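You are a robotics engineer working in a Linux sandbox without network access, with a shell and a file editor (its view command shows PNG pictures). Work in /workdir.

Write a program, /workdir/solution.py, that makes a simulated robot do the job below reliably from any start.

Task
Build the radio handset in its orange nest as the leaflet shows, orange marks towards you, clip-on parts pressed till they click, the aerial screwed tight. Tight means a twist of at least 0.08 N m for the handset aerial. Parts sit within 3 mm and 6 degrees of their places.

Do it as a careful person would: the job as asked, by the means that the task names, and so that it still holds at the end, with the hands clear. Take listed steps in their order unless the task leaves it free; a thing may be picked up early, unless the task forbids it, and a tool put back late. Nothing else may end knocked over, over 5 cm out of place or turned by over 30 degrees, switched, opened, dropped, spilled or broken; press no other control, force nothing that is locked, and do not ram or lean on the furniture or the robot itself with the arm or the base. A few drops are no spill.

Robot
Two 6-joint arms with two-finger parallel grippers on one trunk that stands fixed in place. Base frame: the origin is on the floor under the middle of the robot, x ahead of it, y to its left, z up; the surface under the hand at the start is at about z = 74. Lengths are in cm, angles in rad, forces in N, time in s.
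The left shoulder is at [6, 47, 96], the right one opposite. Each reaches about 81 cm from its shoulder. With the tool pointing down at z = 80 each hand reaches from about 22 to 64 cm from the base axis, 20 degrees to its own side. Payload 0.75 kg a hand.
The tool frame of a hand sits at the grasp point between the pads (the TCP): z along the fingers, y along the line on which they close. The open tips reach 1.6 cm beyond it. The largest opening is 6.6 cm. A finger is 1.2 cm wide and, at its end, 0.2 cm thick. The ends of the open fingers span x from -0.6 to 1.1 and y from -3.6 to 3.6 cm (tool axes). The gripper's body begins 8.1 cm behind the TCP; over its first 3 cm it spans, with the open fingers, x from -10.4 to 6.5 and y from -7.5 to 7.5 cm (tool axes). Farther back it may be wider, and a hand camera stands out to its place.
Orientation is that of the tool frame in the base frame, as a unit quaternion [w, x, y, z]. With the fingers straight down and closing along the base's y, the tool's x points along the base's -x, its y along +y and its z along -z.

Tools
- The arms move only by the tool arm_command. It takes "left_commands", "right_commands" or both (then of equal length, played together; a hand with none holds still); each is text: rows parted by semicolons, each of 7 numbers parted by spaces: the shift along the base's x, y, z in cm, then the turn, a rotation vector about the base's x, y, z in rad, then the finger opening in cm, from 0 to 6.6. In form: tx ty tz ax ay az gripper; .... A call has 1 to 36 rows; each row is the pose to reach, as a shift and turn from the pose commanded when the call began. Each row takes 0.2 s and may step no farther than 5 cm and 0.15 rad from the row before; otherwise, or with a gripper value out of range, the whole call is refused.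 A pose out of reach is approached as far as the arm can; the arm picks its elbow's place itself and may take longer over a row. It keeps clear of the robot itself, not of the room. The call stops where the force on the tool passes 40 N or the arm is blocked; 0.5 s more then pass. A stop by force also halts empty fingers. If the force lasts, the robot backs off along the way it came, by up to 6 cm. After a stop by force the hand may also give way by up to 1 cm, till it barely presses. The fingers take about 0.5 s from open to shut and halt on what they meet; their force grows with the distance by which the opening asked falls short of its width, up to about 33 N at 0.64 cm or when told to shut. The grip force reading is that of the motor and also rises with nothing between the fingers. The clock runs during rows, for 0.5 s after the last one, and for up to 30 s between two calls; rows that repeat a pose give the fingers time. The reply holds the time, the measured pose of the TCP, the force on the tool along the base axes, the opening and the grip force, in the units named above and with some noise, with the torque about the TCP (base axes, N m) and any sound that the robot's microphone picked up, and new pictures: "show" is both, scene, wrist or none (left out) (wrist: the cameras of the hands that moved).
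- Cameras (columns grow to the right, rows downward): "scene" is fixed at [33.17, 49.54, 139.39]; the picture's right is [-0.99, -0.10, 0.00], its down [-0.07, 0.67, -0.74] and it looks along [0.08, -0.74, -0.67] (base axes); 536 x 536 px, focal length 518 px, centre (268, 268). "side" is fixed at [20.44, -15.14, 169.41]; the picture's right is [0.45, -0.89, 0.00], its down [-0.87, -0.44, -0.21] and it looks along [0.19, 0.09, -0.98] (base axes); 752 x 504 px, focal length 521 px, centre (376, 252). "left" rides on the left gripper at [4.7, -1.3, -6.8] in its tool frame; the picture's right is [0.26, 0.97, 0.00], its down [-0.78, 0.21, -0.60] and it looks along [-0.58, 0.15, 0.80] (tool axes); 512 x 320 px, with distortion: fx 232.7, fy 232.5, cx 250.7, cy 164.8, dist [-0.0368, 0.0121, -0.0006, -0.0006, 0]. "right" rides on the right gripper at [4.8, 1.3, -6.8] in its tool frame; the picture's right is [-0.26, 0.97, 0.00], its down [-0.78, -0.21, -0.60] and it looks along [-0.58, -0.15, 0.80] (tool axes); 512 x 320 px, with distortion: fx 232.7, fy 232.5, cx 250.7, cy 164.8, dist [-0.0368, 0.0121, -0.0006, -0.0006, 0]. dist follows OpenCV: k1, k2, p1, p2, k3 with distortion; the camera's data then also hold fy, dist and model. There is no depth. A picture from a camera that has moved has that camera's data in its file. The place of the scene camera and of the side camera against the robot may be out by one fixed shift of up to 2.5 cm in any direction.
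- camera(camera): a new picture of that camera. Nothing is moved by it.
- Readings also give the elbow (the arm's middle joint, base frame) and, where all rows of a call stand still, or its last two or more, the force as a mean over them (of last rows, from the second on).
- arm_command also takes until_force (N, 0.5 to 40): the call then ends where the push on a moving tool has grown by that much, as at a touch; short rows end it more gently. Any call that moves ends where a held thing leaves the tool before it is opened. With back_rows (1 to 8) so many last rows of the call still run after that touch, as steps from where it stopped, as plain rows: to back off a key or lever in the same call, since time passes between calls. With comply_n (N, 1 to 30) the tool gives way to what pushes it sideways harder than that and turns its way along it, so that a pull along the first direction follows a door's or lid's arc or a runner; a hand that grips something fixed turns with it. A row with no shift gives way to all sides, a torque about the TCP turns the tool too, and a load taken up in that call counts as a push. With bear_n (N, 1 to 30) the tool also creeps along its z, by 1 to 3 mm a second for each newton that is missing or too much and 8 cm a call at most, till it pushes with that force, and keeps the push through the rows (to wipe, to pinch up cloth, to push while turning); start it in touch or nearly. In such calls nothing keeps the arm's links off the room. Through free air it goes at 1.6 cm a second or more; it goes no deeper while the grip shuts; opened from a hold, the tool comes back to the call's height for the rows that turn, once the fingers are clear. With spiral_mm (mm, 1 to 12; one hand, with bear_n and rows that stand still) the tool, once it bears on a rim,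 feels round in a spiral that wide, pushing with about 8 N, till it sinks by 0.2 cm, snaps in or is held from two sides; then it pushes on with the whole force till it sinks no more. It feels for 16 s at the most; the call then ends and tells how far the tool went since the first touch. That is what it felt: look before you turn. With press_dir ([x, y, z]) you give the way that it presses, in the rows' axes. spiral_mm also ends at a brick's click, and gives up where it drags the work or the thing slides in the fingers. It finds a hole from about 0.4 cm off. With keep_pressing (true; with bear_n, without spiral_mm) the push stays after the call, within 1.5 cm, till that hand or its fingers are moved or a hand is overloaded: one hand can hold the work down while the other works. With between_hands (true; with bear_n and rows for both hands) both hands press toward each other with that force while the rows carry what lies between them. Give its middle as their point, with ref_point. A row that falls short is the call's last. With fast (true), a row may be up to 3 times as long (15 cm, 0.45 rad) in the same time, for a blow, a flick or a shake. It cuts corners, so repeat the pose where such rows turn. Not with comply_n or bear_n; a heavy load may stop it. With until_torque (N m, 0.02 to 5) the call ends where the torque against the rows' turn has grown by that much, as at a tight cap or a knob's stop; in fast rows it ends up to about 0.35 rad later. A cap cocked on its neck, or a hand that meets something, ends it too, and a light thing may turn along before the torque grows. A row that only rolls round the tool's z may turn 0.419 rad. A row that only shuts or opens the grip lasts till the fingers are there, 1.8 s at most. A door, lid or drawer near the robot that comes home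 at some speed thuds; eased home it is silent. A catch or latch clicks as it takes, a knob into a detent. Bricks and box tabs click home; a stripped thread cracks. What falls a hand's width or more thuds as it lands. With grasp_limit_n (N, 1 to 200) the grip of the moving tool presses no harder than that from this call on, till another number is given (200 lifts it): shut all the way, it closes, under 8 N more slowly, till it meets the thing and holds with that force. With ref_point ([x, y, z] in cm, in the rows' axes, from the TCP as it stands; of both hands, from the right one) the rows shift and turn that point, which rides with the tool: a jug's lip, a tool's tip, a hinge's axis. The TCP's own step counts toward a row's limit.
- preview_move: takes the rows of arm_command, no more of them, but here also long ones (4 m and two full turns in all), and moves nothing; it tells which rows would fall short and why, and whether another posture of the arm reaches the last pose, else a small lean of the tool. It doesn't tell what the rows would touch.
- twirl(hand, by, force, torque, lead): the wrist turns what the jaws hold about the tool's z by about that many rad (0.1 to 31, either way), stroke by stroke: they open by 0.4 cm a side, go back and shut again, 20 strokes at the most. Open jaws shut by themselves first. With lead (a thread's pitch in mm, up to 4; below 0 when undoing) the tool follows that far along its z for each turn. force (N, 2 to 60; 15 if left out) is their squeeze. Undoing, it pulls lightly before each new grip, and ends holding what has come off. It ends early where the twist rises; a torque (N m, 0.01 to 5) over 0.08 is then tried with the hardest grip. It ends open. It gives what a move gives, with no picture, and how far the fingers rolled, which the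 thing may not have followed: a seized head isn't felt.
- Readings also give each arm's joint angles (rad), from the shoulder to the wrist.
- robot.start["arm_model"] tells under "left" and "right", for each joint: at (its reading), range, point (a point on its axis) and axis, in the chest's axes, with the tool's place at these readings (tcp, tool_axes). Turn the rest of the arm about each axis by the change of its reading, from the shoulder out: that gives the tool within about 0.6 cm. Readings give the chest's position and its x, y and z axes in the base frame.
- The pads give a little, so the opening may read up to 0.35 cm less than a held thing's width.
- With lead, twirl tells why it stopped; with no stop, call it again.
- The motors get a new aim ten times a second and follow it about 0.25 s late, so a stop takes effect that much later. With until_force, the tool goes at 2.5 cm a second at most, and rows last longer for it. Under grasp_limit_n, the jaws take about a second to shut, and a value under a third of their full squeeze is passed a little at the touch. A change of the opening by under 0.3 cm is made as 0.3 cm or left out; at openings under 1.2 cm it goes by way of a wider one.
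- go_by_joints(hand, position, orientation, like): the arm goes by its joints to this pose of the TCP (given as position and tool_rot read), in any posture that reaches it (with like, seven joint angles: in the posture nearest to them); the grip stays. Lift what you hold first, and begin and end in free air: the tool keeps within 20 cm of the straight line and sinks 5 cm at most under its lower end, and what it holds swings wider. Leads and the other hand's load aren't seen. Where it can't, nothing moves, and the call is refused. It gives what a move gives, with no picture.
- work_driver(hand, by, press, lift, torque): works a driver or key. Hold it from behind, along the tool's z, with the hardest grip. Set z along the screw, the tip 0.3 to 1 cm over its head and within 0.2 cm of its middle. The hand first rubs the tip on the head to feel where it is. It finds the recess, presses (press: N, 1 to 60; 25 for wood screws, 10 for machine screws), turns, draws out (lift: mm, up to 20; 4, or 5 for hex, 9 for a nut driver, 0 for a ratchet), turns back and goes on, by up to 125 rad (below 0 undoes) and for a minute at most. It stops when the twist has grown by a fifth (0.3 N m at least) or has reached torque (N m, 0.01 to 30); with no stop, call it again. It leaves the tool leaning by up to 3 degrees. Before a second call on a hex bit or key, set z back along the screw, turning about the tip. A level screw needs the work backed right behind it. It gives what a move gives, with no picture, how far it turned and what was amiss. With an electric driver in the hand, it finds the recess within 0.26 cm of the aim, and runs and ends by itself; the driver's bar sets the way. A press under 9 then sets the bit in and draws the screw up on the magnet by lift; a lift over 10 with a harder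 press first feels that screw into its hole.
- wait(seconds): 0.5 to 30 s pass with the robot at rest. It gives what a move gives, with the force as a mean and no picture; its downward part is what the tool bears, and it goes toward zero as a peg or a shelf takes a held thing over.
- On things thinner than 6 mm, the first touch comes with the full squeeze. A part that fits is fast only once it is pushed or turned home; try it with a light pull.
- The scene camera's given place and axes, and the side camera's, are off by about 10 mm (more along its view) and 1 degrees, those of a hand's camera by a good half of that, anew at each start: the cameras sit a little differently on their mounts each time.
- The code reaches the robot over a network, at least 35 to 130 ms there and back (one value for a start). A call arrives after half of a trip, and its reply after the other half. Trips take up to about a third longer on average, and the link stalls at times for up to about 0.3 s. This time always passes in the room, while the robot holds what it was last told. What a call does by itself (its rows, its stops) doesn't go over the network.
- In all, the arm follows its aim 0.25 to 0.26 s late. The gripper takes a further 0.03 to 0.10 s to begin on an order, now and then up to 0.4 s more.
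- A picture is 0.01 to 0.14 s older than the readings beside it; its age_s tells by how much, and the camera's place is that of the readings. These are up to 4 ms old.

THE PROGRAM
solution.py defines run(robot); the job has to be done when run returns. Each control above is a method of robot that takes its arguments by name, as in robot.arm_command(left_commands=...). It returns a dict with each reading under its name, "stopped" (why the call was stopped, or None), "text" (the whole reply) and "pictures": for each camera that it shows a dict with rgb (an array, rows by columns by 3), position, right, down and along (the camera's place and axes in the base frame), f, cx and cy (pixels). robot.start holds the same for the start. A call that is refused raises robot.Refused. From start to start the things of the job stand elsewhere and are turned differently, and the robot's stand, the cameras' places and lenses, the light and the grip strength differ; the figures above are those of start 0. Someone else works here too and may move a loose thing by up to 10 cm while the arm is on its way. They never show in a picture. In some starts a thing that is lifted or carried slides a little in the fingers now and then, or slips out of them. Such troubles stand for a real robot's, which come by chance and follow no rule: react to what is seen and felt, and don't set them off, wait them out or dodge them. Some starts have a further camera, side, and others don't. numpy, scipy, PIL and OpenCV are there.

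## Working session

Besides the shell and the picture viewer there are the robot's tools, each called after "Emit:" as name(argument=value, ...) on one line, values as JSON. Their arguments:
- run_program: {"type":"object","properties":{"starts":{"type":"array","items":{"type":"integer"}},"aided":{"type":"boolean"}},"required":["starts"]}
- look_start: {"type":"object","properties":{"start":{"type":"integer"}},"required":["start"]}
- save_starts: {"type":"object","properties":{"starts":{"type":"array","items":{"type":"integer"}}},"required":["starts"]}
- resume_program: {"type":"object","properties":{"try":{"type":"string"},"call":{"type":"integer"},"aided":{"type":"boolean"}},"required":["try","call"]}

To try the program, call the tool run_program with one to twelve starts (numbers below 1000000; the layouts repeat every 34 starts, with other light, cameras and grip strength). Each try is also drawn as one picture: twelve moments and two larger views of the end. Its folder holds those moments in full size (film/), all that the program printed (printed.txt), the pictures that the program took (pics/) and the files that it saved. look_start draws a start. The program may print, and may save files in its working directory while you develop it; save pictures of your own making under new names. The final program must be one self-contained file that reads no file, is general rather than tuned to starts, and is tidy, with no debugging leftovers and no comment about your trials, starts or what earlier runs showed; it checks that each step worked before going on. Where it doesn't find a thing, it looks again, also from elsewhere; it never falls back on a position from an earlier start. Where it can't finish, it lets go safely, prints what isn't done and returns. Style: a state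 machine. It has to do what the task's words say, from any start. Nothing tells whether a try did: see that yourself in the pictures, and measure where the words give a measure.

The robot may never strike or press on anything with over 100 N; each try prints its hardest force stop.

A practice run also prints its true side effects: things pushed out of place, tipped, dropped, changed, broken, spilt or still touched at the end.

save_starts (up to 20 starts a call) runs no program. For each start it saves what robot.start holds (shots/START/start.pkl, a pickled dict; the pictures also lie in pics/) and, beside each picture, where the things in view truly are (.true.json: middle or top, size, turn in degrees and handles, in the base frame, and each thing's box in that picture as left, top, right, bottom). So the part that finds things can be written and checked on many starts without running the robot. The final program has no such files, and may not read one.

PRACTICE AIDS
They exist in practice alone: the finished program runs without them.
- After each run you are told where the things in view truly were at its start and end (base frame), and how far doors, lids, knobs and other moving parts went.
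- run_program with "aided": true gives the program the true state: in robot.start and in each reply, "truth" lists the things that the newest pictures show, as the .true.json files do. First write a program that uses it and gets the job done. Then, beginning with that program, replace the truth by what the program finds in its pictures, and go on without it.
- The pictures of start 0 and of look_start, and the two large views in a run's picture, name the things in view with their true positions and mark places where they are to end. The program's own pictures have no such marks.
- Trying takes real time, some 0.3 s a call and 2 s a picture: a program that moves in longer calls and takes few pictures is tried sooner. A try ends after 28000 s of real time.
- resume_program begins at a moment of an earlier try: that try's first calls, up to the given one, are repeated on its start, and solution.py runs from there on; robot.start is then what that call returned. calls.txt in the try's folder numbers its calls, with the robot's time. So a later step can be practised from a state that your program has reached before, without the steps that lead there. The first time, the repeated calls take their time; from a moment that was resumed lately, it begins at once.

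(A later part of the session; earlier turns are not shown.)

```bash
cd /workdir; cat src/50_plan.py src/55_motion.py
```

```text
# ---------------------------------------------------------------- planning grasps

PLAY, SEAT_PLAY, STANDOFF = 0.5, 0.3, 3.8
SKEWS = np.radians([0, -12, 12, -25, 25])
# For fingertips, fingers and body: the margin kept sideways, and the least and an ample height over things.
CLEARANCES = ((0.06, 0.1, 0.3), (0.35, 0.3, 1.0), (0.9, 0.6, 4.0))


@dataclass
class Grasp:
    """The tool's pose in a part's axes, the width between the pads, and what speaks against it."""
    pose: np.ndarray
    width: float
    hold: Hold
    cost: float


@cache
def grasps_of(part):
    """Ways to hold a part; most of those that its symmetry makes of them are left out."""
    grasps = []
    for hold in part.holds:
        spans, found = np.array(hold.spans), []
        width, middle = np.ptp(spans[hold.axis]), spans.mean(axis=1)
        spans[hold.axis] = middle[hold.axis]
        face = lattice(*spans, 0.1)
        area = np.prod(np.delete(np.ptp(spans, axis=1), hold.axis)) / len(face)
        sides, arc = ((1, -1), 360 / part.symmetry) if hold.axis == 2 or part.symmetry == 1 else ((1,), 360)
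        for side, angle, point, depth in product(sides, np.radians(np.arange(0, arc, 7.5)), hold.points, (-0.2, 0.0, 0.2, 0.45, 0.8)):
            across = side * np.eye(3)[hold.axis]
            forward = turn(angle * across) @ np.eye(3)[hold.axis - 1]
            rotation = np.c_[np.cross(across, forward), across, forward]
            pose = frame(rotation, point - rotation @ [PAD_X, 0, TIP - depth])
            x, _, z = apply(inverse(pose), face).T
            covered = area * ((z < TIP) & (z > 0) & (np.abs(x - PAD_X) < 0.5 + 0.25 * (TIP - z))).sum()
            if covered > 0.22:
                cost = hold.cost + 0.5 / covered + 0.12 * (point[0] - part.shape.centre[0]) ** 2
                found += [Grasp(spun(pose, yaw, middle), width, hold, cost) for yaw in hold.yaws]
        gripper = placed(np.array([grasp.pose for grasp in found]), np.vstack(gripper_points(width + 0.1, width + 2 * PLAY)))
        grasps += [grasp for grasp, touches in zip(found, part.shape.holds(gripper, grow=0.02).any(axis=1)) if not touches]
    return grasps


class Relief:
    """How high things stand over the table. Round the bench, leaflets and other kits are taken to rise, except up to where a part lies."""

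    CELL, CORNER, CELLS = 0.125, np.array([12.0, -62.0]), np.array([640, 992])

    def __init__(self, nest, things, clearings):
        self.nest, self.level = nest, nest[2]
        self.xs, self.ys = ((self.CORNER[k] + self.CELL * np.arange(self.CELLS[k])).astype(np.float32) for k in (0, 1))
        x, y = self.xs[:, None] - np.float32(nest[0]), self.ys - np.float32(nest[1])
        ground = np.maximum(np.clip(2 * (x - 15), 0, 27), np.clip(np.abs(y) - 34.5, 0, 9))
        for place, radius in clearings:
            if place[0] + radius > nest[0] + 15 or abs(place[1] - nest[1]) + radius > 34.5:
                away = np.hypot(np.maximum(0, self.xs[:, None] - np.float32(place[0])), self.ys - np.float32(place[1]))
                ground = np.minimum(ground, 2 * np.maximum(0, away - np.float32(radius)))
        self.heights, self.grown = ground + np.float32(self.level), {}
        for shape, pose in things:
            for corners in shape.corners:
                corners = apply(pose, corners)
                cells = self.cells(corners)
                low, high = cells.min(axis=0), cells.max(axis=0) + 1
                window = self.heights[low[0]:high[0], low[1]:high[1]]
                outline = cv2.convexHull((cells - low)[:, ::-1].astype(np.int32))
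                np.maximum(window, cv2.fillConvexPoly(np.zeros_like(window), outline, float(corners[:, 2].max())), out=window)

    def cells(self, points):
        return np.clip(((points[..., :2] - self.CORNER) / self.CELL).astype(int), 0, self.CELLS - 1)

    def height(self, points, margin):
        """How high the highest thing within the margin of each point stands."""
        if margin not in self.grown:
            size = 2 * int(np.ceil(margin / self.CELL)) + 1
            self.grown[margin] = cv2.dilate(self.heights, cv2.getStructuringElement(cv2.MORPH_ELLIPSE, (size, size)))
        cells = self.cells(points)
        return self.grown[margin][cells[..., 0], cells[..., 1]]

    def headroom(self, poses, points, margin):
        """For each pose, the least height of the points over all that lies within the margin of them."""
        points = placed(poses, points)
        return (points[..., 2] - self.height(points, margin)).min(axis=1)

    def crowding(self, tools, width, opening, slack=1.0, standoff=0.0):
        """What speaks against tool poses for want of room, also so far before them; without bound where there is none."""
        cost = np.zeros(len(tools))
        for points, (margin, least, ample) in zip(gripper_points(round(width, 1), round(opening, 1)), CLEARANCES):
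            left = np.isfinite(cost)
            room = self.headroom(tools[left], points, margin * slack)
            if ample > 1 and standoff:
                room = np.minimum(room, self.headroom(tools[left] @ shift(z=-standoff), points, margin * slack))
            cost[left] += np.where(room > least * slack, 3 * np.maximum(0, 1 - room / ample) ** 2, np.inf)
        return cost

    @cached_property
    def space(self):
        """How far each place on the bench is from its edge and from the nearest thing."""
        free = (self.heights < self.level + 0.1) & (self.xs[:, None] > self.nest[0] - 20.5) & (self.ys > self.nest[1] - 28)
        return self.CELL * cv2.distanceTransform(free.astype(np.uint8), cv2.DIST_L2, 5)


@dataclass
class Rating:
    """For a part at a pose, and for each hand and grasp: the cost of holding it so, the tool's pose and its opening."""
    pose: np.ndarray
    costs: np.ndarray
    tools: np.ndarray
    openings: np.ndarray


@dataclass
class Move:
    """One hand takes a part up with the tool at reach (the part's axes), and to the target with the tool at drop."""
    side: str
    grasp: Grasp
    reach: np.ndarray
    opening: float
    target: np.ndarray
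    drop: np.ndarray
    cost: float


class Planner:
    """Finds the cheapest chain of grasps that takes a part to its seat, by way of free places on the table if need be."""

    REGRASP, HOMES = 7.0, (0, 16, -16)

    def __init__(self, part, hands, slack=1.0, grasps=None):
        self.part, self.hands, self.slack, self.grasps = part, hands, slack, grasps or grasps_of(part)
        self.poses = np.array([grasp.pose for grasp in self.grasps])
        self.widths = np.array([grasp.width for grasp in self.grasps])
        self.costs = np.array([grasp.cost for grasp in self.grasps])
        self.firm = np.array([grasp.hold.firm for grasp in self.grasps])

    def rate(self, pose, relief, seat=False, skews=(0.0,)):
        """With skews, the fingers may also meet the part askew and turn it as they close."""
        turns = self.part.turns()
        tools = (pose @ turns)[:, None] @ self.poses
        pads = tools[..., :3, :3] @ [PAD_X, 0, TIP - 0.5] + tools[..., :3, 3]
        tools = np.concatenate([frame(turn(skew * Z)) @ tools for skew in skews])
        tools[..., :3, 3] = np.tile(pads, (len(skews), 1, 1)) - tools[..., :3, :3] @ [PAD_X, 0, TIP - 0.5]
        skew = np.abs(np.repeat(skews, len(turns)))[:, None] + 0 * self.widths
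        spans = self.widths / np.cos(skew) + 1.6 * np.tan(skew)
        possible = (np.abs(tools[..., 2, 1]) < 0.15) & (tools[..., 2, 2] < -0.5) & (spans < WIDEST - 0.6)
        possible &= self.firm | (not seat)
        openings = np.minimum(spans + 2 * (SEAT_PLAY if seat else PLAY * (0.5 + 0.5 * self.slack)), WIDEST)
        these = tools[possible]
        tilt = np.arcsin(these[:, 2, 0])
        cost = np.array([hand.postures(these, 6 if seat else 2)[1] for hand in self.hands])
        cost += np.where(tilt < 0, 4.0 if seat else 2.5, 2.0) * tilt ** 2 + 12 * skew[possible]
        sizes = np.c_[np.broadcast_to(self.widths, possible.shape)[possible], openings[possible]]
        for size in np.unique(sizes, axis=0):
            left = (sizes == size).all(axis=1) & np.isfinite(cost).any(axis=0)
            cost[:, left] += relief.crowding(these[left], *size, self.slack, 0 if seat else STANDOFF)
        costs = np.full((len(cost), *possible.shape), np.inf)
        costs[:, possible] = cost
        if seat and self.part.joint == 'thread':
            costs = sum(np.minimum(np.roll(costs, k, axis=1), np.inf if abs(k) < 2 else 15) for k in range(-3, 4)) / 7
        best = costs.argmin(axis=1), np.arange(len(self.grasps))
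        return Rating(pose, costs.min(axis=1), tools[best], openings[best])

    def ease(self, pose, relief):
        """The least cost of taking the part up from this pose."""
        return (self.rate(pose, relief, skews=SKEWS).costs + self.costs).min()

    def stops(self, relief):
        """Ratings of the poses in which the part could be laid down."""
        part, poses = self.part, []
        radius = np.linalg.norm(part.shape.hull - part.shape.centre, axis=1).max()
        x = max(relief.nest[0] - 13, 31)
        for y in self.HOMES:
            cost = (np.hypot(relief.xs[:, None] - x, relief.ys - y) + 4 * np.maximum(0, radius + 3 - relief.space)
                    + 10 * np.maximum(0, 29 + radius / 2 - relief.xs[:, None]))
            row, column = np.unravel_index(cost.argmin(), cost.shape)
            place = np.array([relief.xs[row], relief.ys[column], relief.level])
            for rest in part.rests[:2]:
                for yaw in np.radians(range(0, 360 // part.symmetry if abs(rest[2, 2]) > 0.9 else 360, 15)):
                    pose = part.resting(turn(yaw * Z) @ rest, place)
                    if relief.space[tuple(relief.cells(apply(pose, part.shape.table[::8, :3])).T)].min() > 1.0:
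                        poses.append(pose)
        return [self.rate(pose, relief) for pose in poses]

    def link(self, source, target):
        costs = source.costs + target.costs + self.costs
        hand, index = best = np.unravel_index(costs.argmin(), costs.shape)
        return Move(self.hands[hand].side, self.grasps[index], inverse(source.pose) @ source.tools[best], source.openings[best],
                    target.pose, target.tools[best], costs[best])

    def chain(self, source, relief, seat, later=None):
        """The moves, or none where there is no way; given a later relief, the part is to wait on the table till then."""
        last = self.rate(seat, later or relief, seat=True)
        chains = [] if later else [[self.link(self.rate(source, relief), last)]]
        if chains and chains[0][0].cost < self.REGRASP + 4:
            return chains[0]
        first = self.rate(source, relief, skews=SKEWS)
        if not np.isfinite(first.costs.min() + last.costs.min()):
            return []
        stops = self.stops(relief)
        heads, tails = [self.link(first, stop) for stop in stops], [self.link(stop, last) for stop in stops]
        chains += zip(heads, tails)
        if min(map(self.price, chains), default=np.inf) > 2 * self.REGRASP + 8:
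            cheapest = [np.argsort([move.cost for move in moves])[:40] for moves in (heads, tails)]
            chains += [(heads[a], self.link(stops[a], stops[b]), tails[b]) for a, b in product(*cheapest)]
        best = min(chains, key=self.price, default=[])
        return list(best) if np.isfinite(self.price(best)) else []

    def price(self, chain):
        return sum(move.cost for move in chain) + self.REGRASP * (len(chain) - 1) if chain else np.inf
# ---------------------------------------------------------------- moving a hand


class HandView(View):
    """A picture from a hand's camera."""

    def __init__(self, picture, hand, width):
        super().__init__(picture)
        self.hand, self.joints, self.width = hand, hand.arm.joints, width
        block_fingers(self, hand.calibration.mount, self.width)

    @property
    def pose(self):
        return self.hand.calibration.tool(self.joints) @ self.hand.calibration.mount

    def sees(self, body):
        """The body's pose in the camera's axes, as far as it is known."""
        return inverse(self.pose) @ body.pose


def line(start, goal, count):
    step = np.r_[rotvec(goal[:3, :3] @ start[:3, :3].T), (goal - start)[:3, 3]]
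    return [frame(turn(k * step[:3]) @ start[:3, :3], start[:3, 3] + k * step[3:]) for k in np.linspace(0, 1, count)]


class Hand:
    """An arm with its gripper and camera, moved in true poses."""

    FAST, SLOW, TURN = 4.2, 0.5, 0.135

    def __init__(self, robot, side, belief):
        self.robot, self.side, self.belief = robot, side, belief
        self.arm = Arm(robot, side)
        view = View(robot.start['pictures'][side])
        mount, _ = find_mount(view, inverse(self.arm.linkage.tool(self.arm.joints)) @ view.told, self.arm.width)
        self.calibration = Calibration(self.arm.linkage, mount)
        belief.reset(self.calibration, np.diag(Calibration.SPREADS ** 2))
        self.load, self.held_width, self.trunk = None, 0.0, 17.6
        self.parking = frame(turn(-0.6 * SIDES[side] * Z) @ DOWN, (30, 43 * SIDES[side], 101))

    @property
    def pose(self):
        return self.calibration.tool(self.arm.joints)

    def joints_for(self, tool):
        return np.clip(self.calibration.joints_for(tool), LOWEST - 0.05, HIGHEST + 0.05)

    def postures(self, tools, stiffness=2):
        """The readings at many tool poses and what speaks against each; stiffness weighs a stretched elbow."""
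        joints = self.calibration.joints_for(tools, self.arm.joints)
        cost = strain(joints) + stiffness * np.maximum(0, 1.15 - joints[:, 2]) ** 2
        near = np.isfinite(cost) & (tools[:, 0, 3] < self.trunk + 20)
        cost[near] += np.where(self.meets_trunk(joints[near]), np.inf, 0)
        return joints, cost

    def meets_trunk(self, joints):
        corners = placed(self.arm.linkage.tool(joints), CORNERS)
        return ((corners[..., 0] < self.trunk) & (corners[..., 2] < 87.5)).any(axis=1)

    def joints_along(self, tools):
        path = np.unwrap([self.calibration.joints_for(tool) for tool in tools], axis=0)
        return np.clip(path, LOWEST - 0.05, HIGHEST + 0.05)

    def run(self, path, stride, opening=None, look=False):
        """Goes along a dense path of joint angles, easing in and out, at most stride a row."""
        tools = [self.arm.linkage.tool(joints) for joints in path]
        steps = np.array([gap(a, b) for a, b in zip(tools, tools[1:])]).reshape(-1, 2, 3)
        lengths = np.maximum((np.linalg.norm(steps, axis=2) / [self.TURN, stride]).max(axis=1),
                             np.abs(np.diff(path, axis=0)).max(axis=1) / 0.16)
        marks = np.r_[0, np.cumsum(lengths)]
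        speeds, ramp = np.ones(1), 1.5 + stride / 2
        while speeds.sum() < marks[-1] or speeds.max() * ramp > len(speeds) + 1:
            counts = np.arange(1, len(speeds) + 2)
            speeds = np.minimum(1, np.minimum(counts, counts[::-1]) / ramp)
        places = np.cumsum(speeds) * marks[-1] / speeds.sum()
        rows = np.array([np.interp(places, marks, angles) for angles in np.transpose(path)]).T
        if look:
            self.arm.follow([*rows, rows[-1]], opening, show='wrist')
        else:
            self.arm.follow(rows, opening)
        if self.load and not self.holding:
            raise Setback(f'the {self.load.name} has left the fingers')
        return self.view(self.arm.reply) if look else None

    @property
    def holding(self):
        return self.load is not None and self.arm.width > max(0.5 * self.held_width, self.held_width - 0.9)

    def view(self, reply):
        self.belief.drift(self.calibration, self.arm.joints)
        return HandView(reply['pictures'][self.side], self, self.arm.width)

    def swing(self, joints, look=False):
        """Goes straight by the joints; for free air only."""
        self.arm.bias /= 2
        return self.run(np.linspace(self.arm.joints, joints, 20), self.FAST, look=look)

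    def glide(self, goal, stride=2.0, opening=None, look=False):
        """Goes in a straight line."""
        return self.run(self.joints_along(line(self.pose, goal, 8)), stride, opening, look)

    def points(self, opening=None):
        """Points on the gripper and its load, in the tool's axes."""
        groups = list(gripper_points(*np.sort([self.arm.width, opening or self.arm.width]).round(1)))
        return np.vstack(groups + ([apply(self.load.local, self.load.shape.table[::5, :3])] if self.load else []))

    def travel(self, goal, relief, opening=None, look=False):
        """Goes up, over all things and down to the goal."""
        start, points = self.pose, self.points(opening)
        for rise in (0, 1.5, 3, 5, 7, 9, 12, 15):
            top = max(start[2, 3], goal[2, 3]) + rise
            up, down = (self.joints_along(line(pose, raised(pose, top - pose[2, 3]), 6)) for pose in (start, goal))
            over = np.linspace(up[-1], down[-1], 30)
            tools = np.array([self.calibration.tool(joints) for joints in over])
            if relief.headroom(tools, points, 1.5).min() > 1.5 and not self.meets_trunk(over[1:-1]).any():
                break
        self.arm.bias /= 2
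        return self.run(np.vstack([up, over, down[::-1]]), self.FAST, opening, look)

    def miss(self, goal, point=(PAD_X, 0, TIP)):
        """How far a point of the tool is from where the goal wants it."""
        return apply(self.pose, point) - apply(goal, point)

    def learn(self, goal):
        """Makes up, from now on, for some of what the arm has missed a goal in free air by."""
        self.arm.bias = self.arm.bias + 0.4 * (self.arm.joints - self.joints_for(goal))

    def settle(self, goal, tolerance, point=(PAD_X, 0, TIP), tries=5):
        for _ in range(tries):
            miss = self.miss(goal, point)
            if np.linalg.norm(miss * [1, 1, 0.5]) < tolerance:
                break
            self.arm.follow([self.joints_for(goal)])
            self.learn(goal)

    def land(self, goal, height):
        """Comes straight down on the goal from this height over it."""
        above = raised(goal, height)
        lift = raised(self.pose, above[2, 3] - self.pose[2, 3])
        way = [lift] * 2 if lift[2, 3] > self.pose[2, 3] + 0.3 else []
        way += [above] * 2 + [raised(goal, height * share) for share in (0.6, 0.3, 0.1, 0)]
        self.arm.follow(self.joints_along(way))

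    def press(self, goal, point, force):
        """Pushes a point of the tool down, at the height where it is, with about this force."""
        joints = self.joints_for(raised(goal, self.miss(goal, point)[2]))
        aim = self.arm.aim_for(joints, 0) + self.arm.give(joints, -force * Z, apply(self.arm.linkage.tool(joints), point))
        self.arm.send([self.arm.aim + (aim - self.arm.aim) * share for share in (0.5, 1, 1)])

    def orbit(self, pose, axis, start, end, push=0.0):
        """The aims that take the tool round an upright axis, from one turn of the pose to another, pushing down."""
        angles = np.linspace(start, end, int(abs(end - start) / 0.13) + 2)
        path = self.joints_along([spun(pose, angle, axis) for angle in angles])
        return [self.arm.aim_for(joints, 0.6 * np.clip((joints - before) / 0.002, -1, 1)) + self.arm.give(joints, -push * Z)
                for before, joints in zip(path, path[1:])]

    def blank(self, width):
        """A view that only tells what the fingers hide when they are so far apart."""
        return HandView(self.robot.start['pictures'][self.side], self, width)

    def grip(self, opening, squeeze=FULL_SQUEEZE):
        self.arm.send([self.arm.aim], opening, grasp_limit_n=squeeze)

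    def aimed(self, eyes, targets, azimuths):
        """The tool poses from which the camera sees the targets just beyond the fingertips, with these azimuths upwards."""
        along = unit(np.subtract(targets, eyes))
        right = unit(np.cross(along, spins(2, azimuths)[..., 0]))
        return frame(np.stack([right, np.cross(along, right), along], -1) @ turn(-0.2 * X), eyes) @ inverse(self.calibration.mount)

    def viewpoints(self, targets, distance, relief):
        """Tool poses that can be taken to see one of the targets from this far, and what speaks against each."""
        compass = np.arange(8) * np.pi / 4
        ways = [Z] + [unit(Z + lean * turn(bearing * Z) @ X) for lean in (0.35, 0.85) for bearing in compass]
        targets, ways, azimuths = map(np.array, zip(*product(targets, ways, compass)))
        tools = self.aimed(targets + distance * ways, targets, azimuths)
        joints, costs = self.postures(tools, 1)
        keep = (costs < 4) & (tools[:, 2, 2] < -0.5)
        keep[keep] = relief.headroom(tools[keep], np.vstack(gripper_points(WIDEST, WIDEST))[::2], 2.0) > 2.0
        return tools[keep], costs[keep] + 0.25 * np.abs(joints[keep] - self.arm.joints).max(axis=1)
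```

```bash
cd /workdir; cat src/60_scene.py src/65_find.py
```

```text
# ---------------------------------------------------------------- keeping track of things

TABLE = 74.0


def spreads(pose, axes, turns, shifts, about=(0, 0, 0)):
    return np.linalg.inv(firmness(pose, axes, turns, shifts, about))


def silhouette(view, shape, pose):
    return cv2.convexHull(np.round(view.project(apply(pose, shape.hull))).astype(np.int32))


def pixel_doubt(view, shape, pose, cov):
    """By how many pixels the shape's corners may be out."""
    corners = shape.hull[::1 + len(shape.hull) // 8]
    seen = apply(pose, corners)
    moves = [view.project(apply(nudge(pose, 0.01 * step), corners)) - view.project(seen) for step in np.linalg.cholesky(cov).T]
    return 100 * np.sqrt(np.square(moves).sum(axis=(0, 2)).mean() / 2)


class Scene:
    """The nest and the parts, as the hands' cameras have shown them."""

    def __init__(self, belief):
        self.belief = belief
        self.nest, self.parts = Body('nest', nest_shape(), 2, (UPRIGHT,)), kit()
        self.named = {body.name: body for body in (self.nest, *self.parts)}

    @property
    def level(self):
        return self.nest.pose[2, 3] if self.nest.known else TABLE

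    def others(self, view, body):
        return [other for other in self.named.values()
                if other is not body and other.known and other.carrier in (None, self.nest, view.hand)]

    def screens(self, view, body, pose):
        """The things that may hide some of a body at this pose in the camera's axes."""
        x, y, w, h = cv2.boundingRect(silhouette(view, body.shape, pose))
        found = []
        for other in self.others(view, body):
            place = view.sees(other)
            a, b, c, d = cv2.boundingRect(silhouette(view, other.shape, place))
            if apply(place, other.shape.hull)[:, 2].min() > 0.5 and a < x + w and x < a + c and b < y + h and y < b + d:
                found.append((other.shape, place))
        return found

    def fit_near(self, view, body, pose, cov, screens):
        """The best match near a pose that is known this well."""
        firm, doubt = np.linalg.inv(cov), pixel_doubt(view, body.shape, pose, cov)
        starts = [pose]
        if doubt > 1.5:
            centre = apply(pose, body.shape.centre)
            along = centre @ pose[:3, :3]
            scale = np.sqrt(along @ cov[3:, 3:] @ along) / (centre @ centre)
            vague = scale * np.ptp(silhouette(view, body.shape, pose), axis=0).max() > 3
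            starts += [slide_search(view, body.shape, shift(*(k * scale * centre)) @ pose, 3 * doubt + 2, screens)[1]
                       for k in ((-1.4, 0, 1.4) if vague else (0,))]
        reaches = (10, 7, 5, 3, 2, 1.5, 1.5)[np.searchsorted([-8, -5, -1.5], -doubt):]
        return max((refine(view, body.shape, start, pose, firm, screens, reaches) for start in starts), key=lambda m: m.count)

    def match(self, view, body):
        """The best match where a body is thought to be; None if too little of it shows."""
        pose = view.sees(body)
        if apply(pose, body.shape.centre)[2] < 3:
            return None
        screens = self.screens(view, body, pose)
        if len(visible_edges(view, body.shape, pose, screens).index) < 16:
            return None
        return self.fit_near(view, body, pose, self.belief.spread(view, body), screens)

    def take_in(self, view, only=None):
        """Learns from all that is near in a view, the clearest first; gives the share of each thing's edges that showed."""
        matches = {body: self.match(view, body) for body in ([only] if only else self.others(view, None))
                   if np.ptp(body.shape.hull, axis=0).max() > 0.065 * np.linalg.norm(body.middle - view.pose[:3, 3])}
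        order = sorted(filter(matches.get, matches), key=lambda body: -matches[body].count * matches[body].share ** 2)
        for body in order:
            if body is not order[0] and body.carrier is not view.hand:
                matches[body] = self.match(view, body) or matches[body]
            match = matches[body]
            if match.share > (0.58 if body.name != 'crystal' else 0.7) or body.carrier is view.hand and match.share > 0.4:
                self.belief.absorb(view, body, match)
            elif match.share > 0.4 and body is not self.nest and not body.fitted:
                body.correct(gap(view.sees(body), match.pose))
        return {body: matches[body].share for body in order}

    def put(self, part, carrier, pose, cov):
        part.carrier, part.local = carrier, inverse(carrier.pose) @ pose
        self.belief.reset(part, cov)

    def lay(self, part, pose, place=0.3, yaw=0.08):
        """The part rests on the table at about this pose."""
        up = pose[2, :3]
        rotation = aligning(pose[:3, :3] @ (np.sign(up) * (np.abs(up) == np.abs(up).max())), Z) @ pose[:3, :3]
        pose = part.resting(rotation, apply(pose, part.shape.centre) * [1, 1, 0] + self.level * Z)
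        self.put(part, self.nest, pose, spreads(pose, np.eye(3), (0.005, 0.005, yaw), (place, place, 0.05), part.shape.centre))

    def lose(self, part):
        if part.known:
            part.last_seen = part.middle
        part.carrier = part.local = None
        part.fitted = part.sure = part.doubted = part.caught = False
        part.ends_alike, part.turned = part.name == 'crystal', 0.0

    def seat_of(self, part):
        """Where the part belongs, by where its host is."""
        host = self.named[part.host]
        if host is self.nest or not host.fitted:
            return self.nest.pose @ part.seat
        level = host.nearest(host.local, np.eye(4))
        return self.nest.pose @ shift(*(level[:3, 3] - host.seat[:3, 3])) @ spun(part.seat, heading(level), host.seat[:3, 3])

    def offset(self, part):
        """By how much the part is turned and shifted from its seat."""
        return gap(part.nearest(self.seat_of(part), part.pose), part.pose)

    def relief(self, without=(), fitted=()):
        """All things but some and those in a hand, with some taken to be at their seats already."""
        lying = [body for body in self.named.values() if body.known and body.carrier in (None, self.nest)]
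        things = [(body.shape, self.seat_of(body) if body in fitted else body.pose) for body in lying if body not in without]
        places = [(part.middle if part.known else part.last_seen, part) for part in self.parts]
        return Relief(self.nest.pose[:3, 3], things, [(place, np.ptp(part.shape.hull, axis=0)[:2].max() / 2 + 2)
                                                      for place, part in places if place is not None])
# ---------------------------------------------------------------- finding things

# What gives a thing away from above: its paint, the height and half width of the spot, and the spot's place on it.
TELLS = {'nest': ('orange', NEST_TOP, 4.4, (0, 0, NEST_TOP)), 'cover': ('dark', COVER_TOP, 1.0, (STICK_X, 0, COVER_TOP)),
         'case': ('dark', 0.8, 3.2, (0, 0, 0.8)), 'board': ('green', 1.2, 2.8, (0, 0, BOARD_TOP)),
         'battery': ('orange', 1.2, 1.6, (-0.2, 0, 0.85)), 'blue stick': ('blue', 1.5, 1.0, (0, 0, 0.6)),
         'yellow stick': ('yellow', 1.5, 1.0, (0, 0, 0.6)), 'aerial': ('dark', 1.2, 1.0, (0, 0, 1.1)),
         'blue cap': ('blue', 0.8, 0.9, (0, 0, 0.7)), 'yellow cap': ('yellow', 0.8, 0.9, (0, 0, 0.7)),
         'button': ('green', 0.7, 0.8, (0, 0, 1.2)), 'lens': ('red', 0.7, 0.6, (0, 0, 0.65)),
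         'crystal': ('edgy', 0.6, 0.7, (0, 0, 0.7))}


def detail(seen):
    """How much a picture tells of points at these places in the camera's axes."""
    return np.minimum(25 / np.linalg.norm(seen, axis=-1), 1.6) ** 4


@dataclass
class Sighting:
    """A pose at which a thing may be, how much speaks for it (0 to 1), and how much less for any other."""
    pose: np.ndarray
    merit: float = 0.0
    lead: float = 0.0


class Finder:
    """Searches pictures for things, on a chart of the table."""

    CELL = 0.25
    CHART = np.stack(np.meshgrid(np.arange(16, 80, CELL), np.arange(-50, 48, CELL), [0.0]), -1)[:, :, 0]

    def __init__(self, scene):
        self.scene = scene

    def region(self, centre=(46, 0), radius=60):
        """The cells within a radius of a point, on the bench round the nest."""
        near = np.linalg.norm(self.CHART[..., :2] - centre[:2], axis=-1) < radius
        if self.scene.nest.known:
            x, y, _ = np.moveaxis(self.CHART - self.scene.nest.middle, -1, 0)
            near &= (x > -21) & (x < 24) & (y > -33) & (y < 35.5)
        return near

    def sharpness(self, view, height, body=None, step=1):
        """The chart's pixels in a view, and how sharply it shows each cell; nil where known things but body are in the way."""
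        seen = apply(inverse(view.pose), self.CHART[::step, ::step] + (self.scene.level + height) * Z)
        pixels, taken = view.project(seen), np.zeros_like(view.blocked)
        for other in self.scene.others(view, body):
            if apply(view.sees(other), other.shape.hull)[:, 2].min() > 0.5:
                cv2.fillConvexPoly(taken, silhouette(view, other.shape, view.sees(other)), 1)
        free = view.shows(pixels) & (seen[..., 2] > 2) & (view.sample(pixels, cv2.dilate(taken, np.ones((7, 7)))) == 0)
        return pixels, (free * detail(seen)).astype(np.float32)

    def seeds(self, views, body, region, most, base=0.0):
        """Places that have the body's paint and about its size in all views that show them, and how well each stands out."""
        paint, height, size, _ = TELLS[body.name]
        total = weight = 0
        for view in views:
            if paint == 'edgy':
                xx, _, yy = view.slopes[0]
                layer = np.minimum(np.sqrt(xx + yy) / 0.05, 1)[FARTHEST:-FARTHEST, FARTHEST:-FARTHEST] * view.paints[..., 0]
            else:
                layer = np.ascontiguousarray(view.paints[..., PAINTS.index(paint)])
            pixels, sharp = self.sharpness(view, base + height, body)
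            total, weight = total + sharp * view.sample(pixels, layer), weight + sharp
        inner, outer = (cv2.GaussianBlur(total / (weight + 0.05), (0, 0), k * size / self.CELL) for k in (0.7, 1.6))
        response = inner - 1.3 * outer
        if paint == 'edgy':
            response = inner - 0.8 * cv2.dilate(inner, cv2.circle(np.zeros((19, 19), np.uint8), (9, 9), 9, 1))
        peaks = (response >= cv2.dilate(response, np.ones((int(2 * size / self.CELL) | 1,) * 2))) & region
        peaks &= response > max(0.05, 0.3 * response[peaks].max(initial=0))
        order = np.argsort(-response[peaks])[:most]
        return self.CHART[peaks][order] + (self.scene.level + base + height) * Z, response[peaks][order]

    def judge(self, view, body, pose, screens, place=0.25):
        """The best match of a thing that rests at about this pose in the camera's axes, and its merit by edges and paint."""
        cov = spreads(pose, view.pose[:3, :3].T, (0.025, 0.025, 0.1), (place, place, 0.2), body.shape.centre)
        if not self.scene.nest.known:
            cov += self.scene.belief.hand_spread(view, pose)
        match = self.scene.fit_near(view, body, pose, cov, screens)
        paint = paint_agreement(view, body.shape, match.pose, screens)
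        right_way = (lettering(view, match.pose) if body.name == 'battery'
                     else bore(view, body.shape, match.pose) if body.symmetry == ROUND and body.joint == 'clip' else 0.0)
        return match, match.share * (0.8 if paint is None else 0.2 + 0.8 * paint) * (1 + 0.3 * min(right_way, 0))

    def scan(self, view, body, seed, base=0.0):
        """The best matches of a body that rests in any of its ways with its tell at about the seed."""
        _, _, size, spot = TELLS[body.name]
        scale, floor = view.focal[0] / np.linalg.norm(seed - view.pose[:3, 3]), (self.scene.level + base) * Z
        back, tried = inverse(view.pose), []
        screens = self.scene.screens(view, body, back @ body.resting(np.eye(3), seed * [1, 1, 0] + floor))
        for rest in body.rests:
            radius = np.linalg.norm(((body.shape.hull - spot) @ rest.T)[:, :2], axis=1).max()
            turns = body.symmetry if abs(rest[2, 2]) > 0.9 else 1
            count = 1 if turns == ROUND else max(3, int(np.ceil(max(16, 1.3 * radius * scale) / turns)))
            for k in range(count):
                pose = body.resting(turn(2 * np.pi * k / count / turns * Z) @ rest, floor)
                pose = shift(*(seed - apply(pose, spot))[:2]) @ pose
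                score, pose = slide_search(view, body.shape, back @ pose, 0.9 * size * scale + 3, screens)
                tried.append((score + 0.3 * (paint_agreement(view, body.shape, pose, screens) or 0), pose))
        tried.sort(key=lambda entry: -entry[0])
        poses = [pose for score, pose in tried[:4] if score > tried[0][0] - 0.15]
        return sorted((self.judge(view, body, pose, screens) for pose in poses), key=lambda entry: -entry[1])

    def clearest(self, views, body, pose):
        """The views that show a body at this pose, the clearest first, each with its weight and what stands in front."""
        shown = []
        for view in views:
            seen = inverse(view.pose) @ pose
            corners = apply(seen, body.shape.hull)
            if corners[:, 2].min() > 2 and view.shows(view.project(corners)).any():
                screens = self.scene.screens(view, body, seen)
                free = view.shows(view.project(corners))
                for screen, place in screens:
                    free &= ~screen.hides(inverse(place)[:3, 3], apply(inverse(place), corners))
                weight = free.mean() ** 2 * (25 / max(np.linalg.norm(corners.mean(axis=0)), 15)) ** 3
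                shown += [(weight, view, screens)] if weight > 0.05 else []
        return sorted(shown, key=lambda entry: -entry[0])

    def weigh(self, views, body, pose):
        """What the clearest views make of a body at about this pose."""
        shown = self.clearest(views, body, pose)[:4]
        judged = [(weight, view, *self.judge(view, body, inverse(view.pose) @ pose, screens, 0.35)) for weight, view, screens in shown]
        if not judged:
            return Sighting(pose)
        _, view, match, _ = max(judged, key=lambda entry: entry[0] * entry[3] ** 4)
        merit = sum(entry[0] * entry[3] for entry in judged) / (sum(entry[0] for entry in judged) + 0.05)
        usual = abs(pose[2, 2] - body.rests[0][2, 2]) < 0.5
        return Sighting(view.pose @ match.pose, merit * (1.0 if usual else 0.9))

    def compare(self, views, body, poses):
        """The best of these poses and their half turns, with its lead over the others."""
        distinct = []
        for pose in poses:
            turned = pose @ body.about_middle(UPSIDE_DOWN) if body.symmetry == ROUND else spun(pose, np.pi, apply(pose, body.shape.centre))
            for pose in (pose, turned):
                if len(distinct) < 6 and not any(body.alike(pose, other) for other in distinct):
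                    distinct.append(pose)
        best, *others = sorted((self.weigh(views, body, pose) for pose in distinct), key=lambda sighting: -sighting.merit)
        best.lead = best.merit - max((other.merit for other in others if not body.alike(other.pose, best.pose)), default=0)
        return best

    def find(self, views, part, region, base=0.0):
        """The likeliest pose of a part that lies within the region, on a surface this high."""
        best = Sighting(np.eye(4))
        for seed, response in zip(*self.seeds(views, part, region, 5, base)):
            trust = min(response / 0.45, 1.1) if part.name == 'crystal' else 1.0
            if best.merit > 0.6 * trust:
                break
            upright = part.resting(np.eye(3), seed * [1, 1, 0] + (self.scene.level + base) * Z)
            found = [(merit, view.pose @ match.pose) for _, view, _ in self.clearest(views, part, upright)[:2]
                     for match, merit in self.scan(view, part, seed, base)[:3] if merit > 0.25]
            if found:
                sighting = self.compare(views, part, [pose for _, pose in sorted(found, key=lambda entry: -entry[0])])
                sighting.merit *= trust
                best = max(best, sighting, key=lambda sighting: sighting.merit)
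        return best

    def lack(self, views, region):
        """Points on the bare parts of the region, and by how much the views fall short of showing each sharply."""
        points, lack = self.CHART[::8, ::8] + (self.scene.level + 0.4) * Z, region[::8, ::8] * 1.0
        for view in views:
            lack -= np.minimum(self.sharpness(view, 0.4, step=8)[1], 0.8)
        for body in self.scene.named.values():
            if body.known:
                lack[body.shape.holds(apply(inverse(body.pose), points), grow=1.2)] = 0
        return points[lack > 0], lack[lack > 0]

    def find_nest(self, view):
        """Takes the nest from a view; tells whether it showed it."""
        nest, belief = self.scene.nest, self.scene.belief
        found = [entry for seed in self.seeds([view], nest, self.region(radius=32), 2)[0] for entry in self.scan(view, nest, seed)]
        match, merit = max(found, key=lambda entry: entry[1] * entry[0].count, default=(None, 0))
        if merit < 0.55 or match.count < 110:
            return False
        pose = view.pose @ match.pose
        yaw = wrapped(2 * heading(pose) + np.pi) / 2 - np.pi / 2
        nest.local = frame(turn(yaw * Z), [*pose[:2, 3], TABLE])
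        belief.reset(nest, np.diag(np.square([1e-4, 1e-4, 0.15, 3, 3, 0.5])))
        pose = match.pose @ frame(turn(np.pi * round(wrapped(yaw - heading(pose)) / np.pi) * Z))
        belief.absorb(view, nest, refine(view, nest.shape, pose, view.sees(nest), np.linalg.inv(belief.spread(view, nest))))
        return True
```

```bash
cd /workdir; cat src/68_look.py src/75_order.py src/80_build.py
```

```text
# ---------------------------------------------------------------- looking round


class Looker:
    """Moves the hands' cameras to where they see what is needed."""

    # Where the left camera stands to see the nest, and the bearing of the picture's top; the right one mirrors it.
    NEST_VIEWS = (((-3, 5, 29), -np.pi / 2), ((0, 12, 26), 0.0), ((-16, 9, 25), np.pi))

    def __init__(self, robot):
        self.belief = Belief()
        self.scene = Scene(self.belief)
        self.finder = Finder(self.scene)
        self.hands = {side: Hand(robot, side, self.belief) for side in SIDES}
        self.parked, self.false_leads, self.last_share = set(), [], 0.0

    def park(self, side):
        hand = self.hands[side]
        if side not in self.parked:
            if self.scene.nest.known:
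                hand.travel(hand.parking, self.scene.relief())
            else:
                hand.swing(hand.joints_for(hand.parking))
            self.parked.add(side)

    def use(self, side):
        """One hand, with the other out of its way."""
        self.park('right' if side == 'left' else 'left')
        self.parked.discard(side)
        return self.hands[side]

    def see(self, view, body=None):
        """Takes a view in and notes the parts that are missing from it; gives the share of the body's edges that showed."""
        before = body and body.local
        shares = self.scene.take_in(view)
        note('   see', ' '.join(f'{other.name}:{share:.2f}' for other, share in shares.items()), '|', gap(before, body.local).round(2) if body else '')
        for part, share in shares.items():
            if share < 0.2 and part in self.scene.parts and not part.fitted and part.carrier is self.scene.nest:
                part.doubted = True
        self.last_share = shares.get(body, 0.0)
        return self.last_share

    def calibrate(self, side):
        """Shows the nest to a hand's camera from several sides, seeking it first if need be; gives the views."""
        hand, nest, mirror = self.use(side), self.scene.nest, np.array([1, SIDES[side], 1])
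        guesses, views, seen = cycle([(46, 0), (44, 12), (44, -12), (54, 0), (38, 0)]), [], 0
        for eye, azimuth in 3 * self.NEST_VIEWS:
            place = nest.pose[:3, 3] if nest.known else np.r_[next(guesses), TABLE]
            view = hand.swing(hand.joints_for(hand.aimed(place + mirror * eye, place, azimuth * SIDES[side])), look=True)
            views.append(view)
            seen += self.see(view, nest) > 0.58 if nest.known else self.finder.find_nest(view)
            if seen >= 2 and len(views) >= 3:
                return views
        raise Setback(f'the {side} camera does not find the nest')

    def viewpoints(self, targets, distance):
        """Hands and tool poses for seeing one of the targets, their cameras' poses, and what speaks against each."""
        relief, sides, tools, cameras, costs = self.scene.relief(), [], [], [], []
        for side, hand in self.hands.items():
            poses, cost = hand.viewpoints(targets, distance, relief)
            sides += [side] * len(poses)
            tools.append(poses)
            cameras.append(poses @ hand.calibration.mount)
            costs.append(cost + 0.5 * (side in self.parked))
        return sides, np.vstack(tools), np.vstack(cameras), np.concatenate(costs)

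    def view_from(self, side, tool):
        return self.use(side).travel(tool, self.scene.relief(), WIDEST, look=True)

    def look_over(self, region, distance, views, most=8):
        """The views, with as many new ones as it takes to show the region sharply."""
        points, lack = self.finder.lack(views, region)
        if not len(points):
            return views
        _, spaced = np.unique((points[:, :2] // 9).astype(int), axis=0, return_inverse=True)
        sides, tools, cameras, costs = self.viewpoints([points[spaced.ravel() == k].mean(axis=0) for k in np.unique(spaced)], distance)
        costs[tools[:, 2, 3] < self.scene.level + 11.5 * (not self.scene.named['aerial'].known)] = np.inf
        gains = np.zeros((len(tools), len(points)))
        for side, hand in self.hands.items():
            blank, mine = hand.blank(WIDEST), np.array(sides) == side
            seen = placed(np.linalg.inv(cameras[mine]), points)
            gains[mine] = blank.shows(blank.project(seen), 12) * np.minimum(detail(seen), 0.8)
        chosen = []
        while len(chosen) < most and len(tools):
            worth = np.minimum(gains, lack) @ lack
            best = (worth / (4 + costs)).argmax()
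            if worth[best] < (1.5 if chosen or views else 0):
                break
            chosen.append(best)
            lack = np.maximum(lack - gains[best], 0)
        views = list(views)
        for k in sorted(chosen, key=lambda k: (sides[k] in self.parked, sides[k], tools[k][0, 3])):
            views.append(self.view_from(sides[k], tools[k]))
            self.see(views[-1])
        return views

    def place(self, part, pose):
        """Takes a part to be where it has been sighted, on the table or on other things."""
        pose = part.nearest(pose, part.pose, by_looks=True) if part.known else pose
        if apply(pose, part.shape.hull)[:, 2].min() < self.scene.level + 0.4:
            self.scene.lay(part, pose)
        else:
            self.scene.put(part, self.scene.nest, pose, spreads(pose, np.eye(3), 0.05, 0.25))

    def pick_out(self, views, parts, region, base=0.0):
        """Finds what it can of the parts in the views, the plainest first."""
        for part in sorted(parts, key=lambda part: list(TELLS).index(part.name)):
            left = region.copy()
            for _, place in filter(lambda lead: lead[0] is part, self.false_leads):
                left &= ~self.finder.region(place, 1.5)
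            sighting = Sighting(np.eye(4)) if part.known else self.finder.find(views, part, left, base)
            if not part.known: note('   find', part.name, round(sighting.merit, 2), round(sighting.lead, 2), apply(sighting.pose, part.shape.centre).round(1))
            if sighting.merit > (0.3 if part.name == 'crystal' else 0.42):
                self.place(part, sighting.pose)

    def search(self, parts, attempt):
        """Looks for lost parts, first round where each was last seen, then over the whole bench."""
        scene, views = self.scene, []
        for part in parts:
            if part.last_seen is not None and not part.known:
                region = self.finder.region(part.last_seen, 10 + np.ptp(part.shape.hull, axis=0).max() / 2)
                for most in (1, 4):
                    if not part.known:
                        views = self.look_over(region, 22, views, most)
                        self.pick_out(views, [part], region)
        if not all(part.known for part in parts):
            views = self.look_over(self.finder.region(), (22, 19, 25)[attempt % 3], views, 14)
            self.pick_out(views, parts, self.finder.region())

    def close_look(self, part, pose, avoid):
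        """A view of a part at this pose, from near by and from elsewhere than the views to avoid."""
        middle = apply(pose, part.shape.centre)
        for distance in 12.5 + 0.55 * np.ptp(part.shape.hull, axis=0).max() + np.array([0, 4, 9]):
            sides, tools, cameras, costs = self.viewpoints([middle], distance)
            if len(tools):
                break
        else:
            raise Setback(f'no camera gets near the {part.name}')
        ways = unit(cameras[:, :3, 3] - middle)
        lying = part.symmetry == ROUND and abs(pose[2, 2]) < 0.5
        costs += 4 * np.maximum(0, 0.6 - np.abs(ways @ pose[:3, 2])) if lying else 4 * np.abs(ways[:, 2] - 0.93)
        for view in avoid:
            costs += 3 * np.exp(8 * (ways @ unit(view.pose[:3, 3] - middle) - 1))
        sight = middle + ways[:, None] * np.linspace(1.5, 9, 12)[:, None]
        costs += 3 * (sight[..., 2] < self.scene.relief(without=[part]).height(sight, 0.6)).any(axis=1)
        blanks = {side: hand.blank(WIDEST) for side, hand in self.hands.items()}
        corners = placed(np.linalg.inv(cameras) @ pose, part.shape.hull)
        costs += [4 * (1 - blanks[side].shows(blanks[side].project(seen), 8).mean()) for side, seen in zip(sides, corners)]
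        return self.view_from(sides[costs.argmin()], tools[costs.argmin()])

    def inspect(self, part):
        """Makes sure, from near by, where and how a loose part lies; tells whether it is there."""
        pose, views = part.pose, []
        base = max(0.0, apply(pose, part.shape.hull)[:, 2].min() - self.scene.level)
        while len(views) < 3:
            views.append(self.close_look(part, pose, views))
            share = self.see(views[-1], part)
            sighting = self.finder.compare(views, part, [part.pose if share > 0.4 else pose])
            if sighting.merit < 0.6 or part.name == 'crystal':
                found = self.finder.find(views, part, self.finder.region(part.middle, 3 + np.ptp(part.shape.hull, axis=0).max() / 2), base)
                sighting = self.finder.compare(views, part, [found.pose, sighting.pose]) if found.merit else sighting
            note('   inspect', part.name, round(share, 2), round(sighting.merit, 2), round(sighting.lead, 2), gap(pose, sighting.pose).round(2))
            if sighting.merit > 0.45 and sighting.lead > 0.13 and len(views) > (part.name == 'crystal') or sighting.merit < 0.2:
                break
        if sighting.merit < 0.4:
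            return False
        if share < 0.58 or not part.alike(sighting.pose, part.pose):
            self.place(part, sighting.pose)
            self.scene.take_in(views[-1], part)
        part.sure, part.doubted = True, False
        return True
# ---------------------------------------------------------------- what to move next


class Foreman:
    """Chooses the next move: that of the part that is due, unless another has to be shifted first."""

    def __init__(self, scene, hands):
        self.scene, self.hands = scene, list(hands.values())
        self.outlooks = {}

    def loose(self):
        return [part for part in self.scene.parts if not part.fitted]

    def relief_for(self, part):
        """How things will stand when the part is due, but for the loose ones."""
        index = self.scene.parts.index(part)
        return self.scene.relief(without=self.scene.parts[index:], fitted=self.scene.parts[:index])

    def chain(self, part, slack):
        """The moves that take the due part to its seat, or any other there by way of a free place on the table."""
        scene, later = self.scene, None if part is self.loose()[0] else self.relief_for(part)
        return Planner(part, self.hands, slack).chain(part.pose, scene.relief(without=[part]), scene.seat_of(part), later)

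    def gets_shut_in(self, part):
        """Whether the part can be taken up now, but hardly once the handset has grown."""
        if np.linalg.norm(part.middle - self.scene.nest.middle) > 20:
            return False
        planner, (place, later) = Planner(part, self.hands), self.outlooks.get(part, (np.zeros(3), 0))
        if np.linalg.norm(place - part.middle) > 0.7:
            _, later = self.outlooks[part] = part.middle, planner.ease(part.pose, self.relief_for(part))
        return later > 12 and planner.ease(part.pose, self.scene.relief(without=self.loose())) < min(later - 6, 30)

    def in_the_way(self, part, slack):
        """The loose parts that make it hard to take this one up or to fit it, the worst first."""
        planner, seat = Planner(part, self.hands, slack), self.scene.seat_of(part)

        def hardship(*gone):
            relief = self.scene.relief(without=[part, *gone])
            return min(planner.ease(part.pose, relief), 50) + min(planner.rate(seat, relief, seat=True).costs.min(), 50)

        def distance(other):
            return min(np.linalg.norm(apply(other.pose, other.shape.table[::8, :3]) - place, axis=1).min() for place in (part.middle, seat[:3, 3]))

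        near = sorted((other for other in self.loose() if other is not part and other.known and distance(other) < 13), key=distance)
        now, best = hardship(), hardship(*near)
        if best > now - planner.REGRASP:
            return []
        return sorted(near, key=lambda other: min(hardship(other), now - 1) + 0.01 * distance(other) - 0.5 * (hardship(*(set(near) - {other})) > best + 1))

    def moves_for(self, part, spared):
        """The part and its moves, or one that is in its way and the moves of that; None if there is no way."""
        for slack in (1.0, 0.3):
            chain = self.chain(part, slack)
            if not chain or sum(move.cost for move in chain) > 16:
                for other in self.in_the_way(part, slack)[:3]:
                    if other not in spared and (moves := self.chain(other, slack)):
                        return other, moves
            if chain:
                return part, chain
        return None

    def next_moves(self, spared=()):
        """A part, and the moves that take it to its seat; the spared parts are not shifted before they are due."""
        due, *later = self.loose()
        if due.caught:
            planner = Planner(due, self.hands, 0.5)
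            seat = planner.rate(due.pose, self.scene.relief(without=[due]), seat=True)
            return due, [planner.link(seat, seat)]
        urgent = [part for part in later if part.known and part not in spared and self.gets_shut_in(part)]
        for part in (*urgent, due):
            if found := self.moves_for(part, spared):
                return found
        raise Setback(f'there is no way to take the {due.name} to its seat')
# ---------------------------------------------------------------- the job


class Step(Enum):
    SURVEY = auto()
    CHOOSE = auto()
    SEARCH = auto()
    LOCATE = auto()
    PLAN = auto()
    PICK = auto()
    LAY = auto()
    INSERT = auto()
    TURN_OVER = auto()
    SCREW = auto()
    RELEASE = auto()
    PRESS = auto()
    VERIFY = auto()
    REVIEW = auto()
    RECOVER = auto()
    FINISH = auto()
    DONE = auto()


class Job:
    """The state machine. Each step is a method that gives the next step, or raises a setback."""

    MOST_SETBACKS, MOST_PICKS, MOST_SEARCHES = 40, 12, 6

    def __init__(self, robot):
        self.robot, self.worker = robot, Worker(robot)
        self.scene, self.foreman = self.worker.scene, Foreman(self.worker.scene, self.worker.hands)
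        self.part = self.move = self.hand = None
        self.surveyed = self.last_move = self.home = self.tight = False
        self.setbacks, self.recoveries, self.picks, self.searches = 0, 0, Counter(), Counter()

    def advance(self, step):
        try:
            return getattr(self, step.name.lower())()
        except (Setback, self.robot.Refused) as trouble:
            print(f'Setback in {step.name}: {trouble}')
            self.setbacks += 1
            return Step.RECOVER if self.setbacks < self.MOST_SETBACKS else Step.FINISH

    def survey(self):
        worker = self.worker
        for hand in worker.hands.values():
            hand.arm.regain()
        views = [view for side in SIDES for view in worker.calibrate(side)]
        bench = worker.finder.region()
        worker.pick_out(worker.look_over(bench, 24, views, 12), self.scene.parts, bench)
        self.surveyed = True
        return Step.CHOOSE

    def choose(self):
        """What has to be found out before the next move. A part that is not due yet may stay lost for now."""
        loose = self.foreman.loose()
        if not loose:
            return Step.REVIEW
        for self.part in loose:
            if self.part.known and self.part.doubted:
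                return Step.LOCATE
        self.part = loose[0]
        if self.picks[self.part] >= self.MOST_PICKS or not self.part.known and self.searches[self.part] >= self.MOST_SEARCHES:
            return Step.FINISH
        if not self.part.known or any(not part.known and self.searches[part] < 2 for part in loose):
            return Step.SEARCH
        return Step.PLAN if self.part.sure else Step.LOCATE

    def search(self):
        lost = [part for part in self.foreman.loose() if not part.known]
        self.searches.update(lost)
        self.worker.search(lost, max(self.searches[part] for part in lost))
        self.worker.false_leads = [(part, place) for part, place in self.worker.false_leads if part.known]
        return Step.CHOOSE

    def locate(self):
        part = self.part
        if self.worker.inspect(part):
            self.searches[part] = 0
        else:
            print(f'The {part.name} is not where it was thought to be.')
            self.worker.false_leads.append((part, part.middle))
            self.scene.lose(part)
        return Step.CHOOSE

    def plan(self):
        self.part, (self.move, *later) = self.foreman.next_moves({part for part, count in self.picks.items() if count > 3})
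        self.last_move = not later
        note('   plan', self.part.name, [(move.side, round(float(move.cost), 1), round(float(np.degrees(np.arcsin(move.drop[2, 0]))))) for move in (self.move, *later)])
        return Step.PICK if self.part.sure else Step.LOCATE

    def pick(self):
        self.picks[self.part] += 1
        self.hand = self.worker.use(self.move.side)
        if not self.worker.take(self.hand, self.part, self.move):
            return Step.CHOOSE
        if self.part.caught:
            return Step.SCREW
        self.worker.lift(self.hand)
        return Step.INSERT if self.last_move else Step.LAY

    def lay(self):
        self.worker.put_down(self.hand, self.move)
        return Step.CHOOSE

    def insert(self):
        self.home = False
        try:
            self.worker.seek(self.hand, self.move)
        except Setback:
            if not (self.hand.holding and self.hand.arm.clicked):
                raise
        self.home = self.part.joint == 'loose' or self.hand.arm.clicked
        if self.part.name == 'crystal' and not self.home:
            return Step.TURN_OVER
        return Step.SCREW if self.part.joint == 'thread' else Step.RELEASE

    def turn_over(self):
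        self.worker.turn_over(self.hand, self.move.grasp)
        return Step.CHOOSE

    def screw(self):
        self.tight, self.home = self.worker.screw(self.hand), True
        return Step.RELEASE

    def release(self):
        self.worker.leave(self.hand)
        return Step.VERIFY if self.home else Step.PRESS

    def press(self):
        try:
            self.worker.push(self.hand, self.part)
        except Setback:
            if not self.hand.arm.clicked:
                raise
            self.worker.come_free(self.hand, self.move)
        self.home = self.hand.arm.clicked
        return Step.VERIFY

    def verify(self):
        """A click shows that a clip is home; any other part has to be seen at its seat."""
        part = self.part
        part.fitted = self.home and (part.joint == 'clip' or self.worker.sits(part))
        if not part.fitted:
            part.sure = False
            raise Setback(f'the {part.name} is not home')
        print(f'The {part.name} is fitted.')
        return Step.CHOOSE

    def review(self):
        missing = self.worker.missing_from_handset()
        for part in missing:
            print(f'The {part.name} is no longer at its seat.')
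            self.scene.lose(part)
        return Step.CHOOSE if missing else Step.FINISH

    def recover(self):
        self.recoveries += 1
        for hand in self.worker.hands.values():
            if self.recoveries > 2:
                self.worker.set_down(hand)
            self.worker.come_free(hand, self.move)
        self.recoveries = 0
        return Step.CHOOSE if self.surveyed else Step.SURVEY

    def finish(self):
        for side, hand in self.worker.hands.items():
            for action in (lambda: self.worker.come_free(hand, self.move), lambda: self.worker.set_down(hand), lambda: self.worker.park(side)):
                with suppress(Setback, self.robot.Refused):
                    action()
        undone = [part.name for part in self.foreman.loose()]
        if undone:
            print(f'Not fitted: {", ".join(undone)}.')
        else:
            print('The handset is built.' if self.tight else 'All parts are fitted, but the aerial was not felt to be tight.')
        return Step.DONE


def run(robot):
    job, step = Job(robot), Step.SURVEY
    while step is not Step.DONE:
        step = job.advance(step)
```

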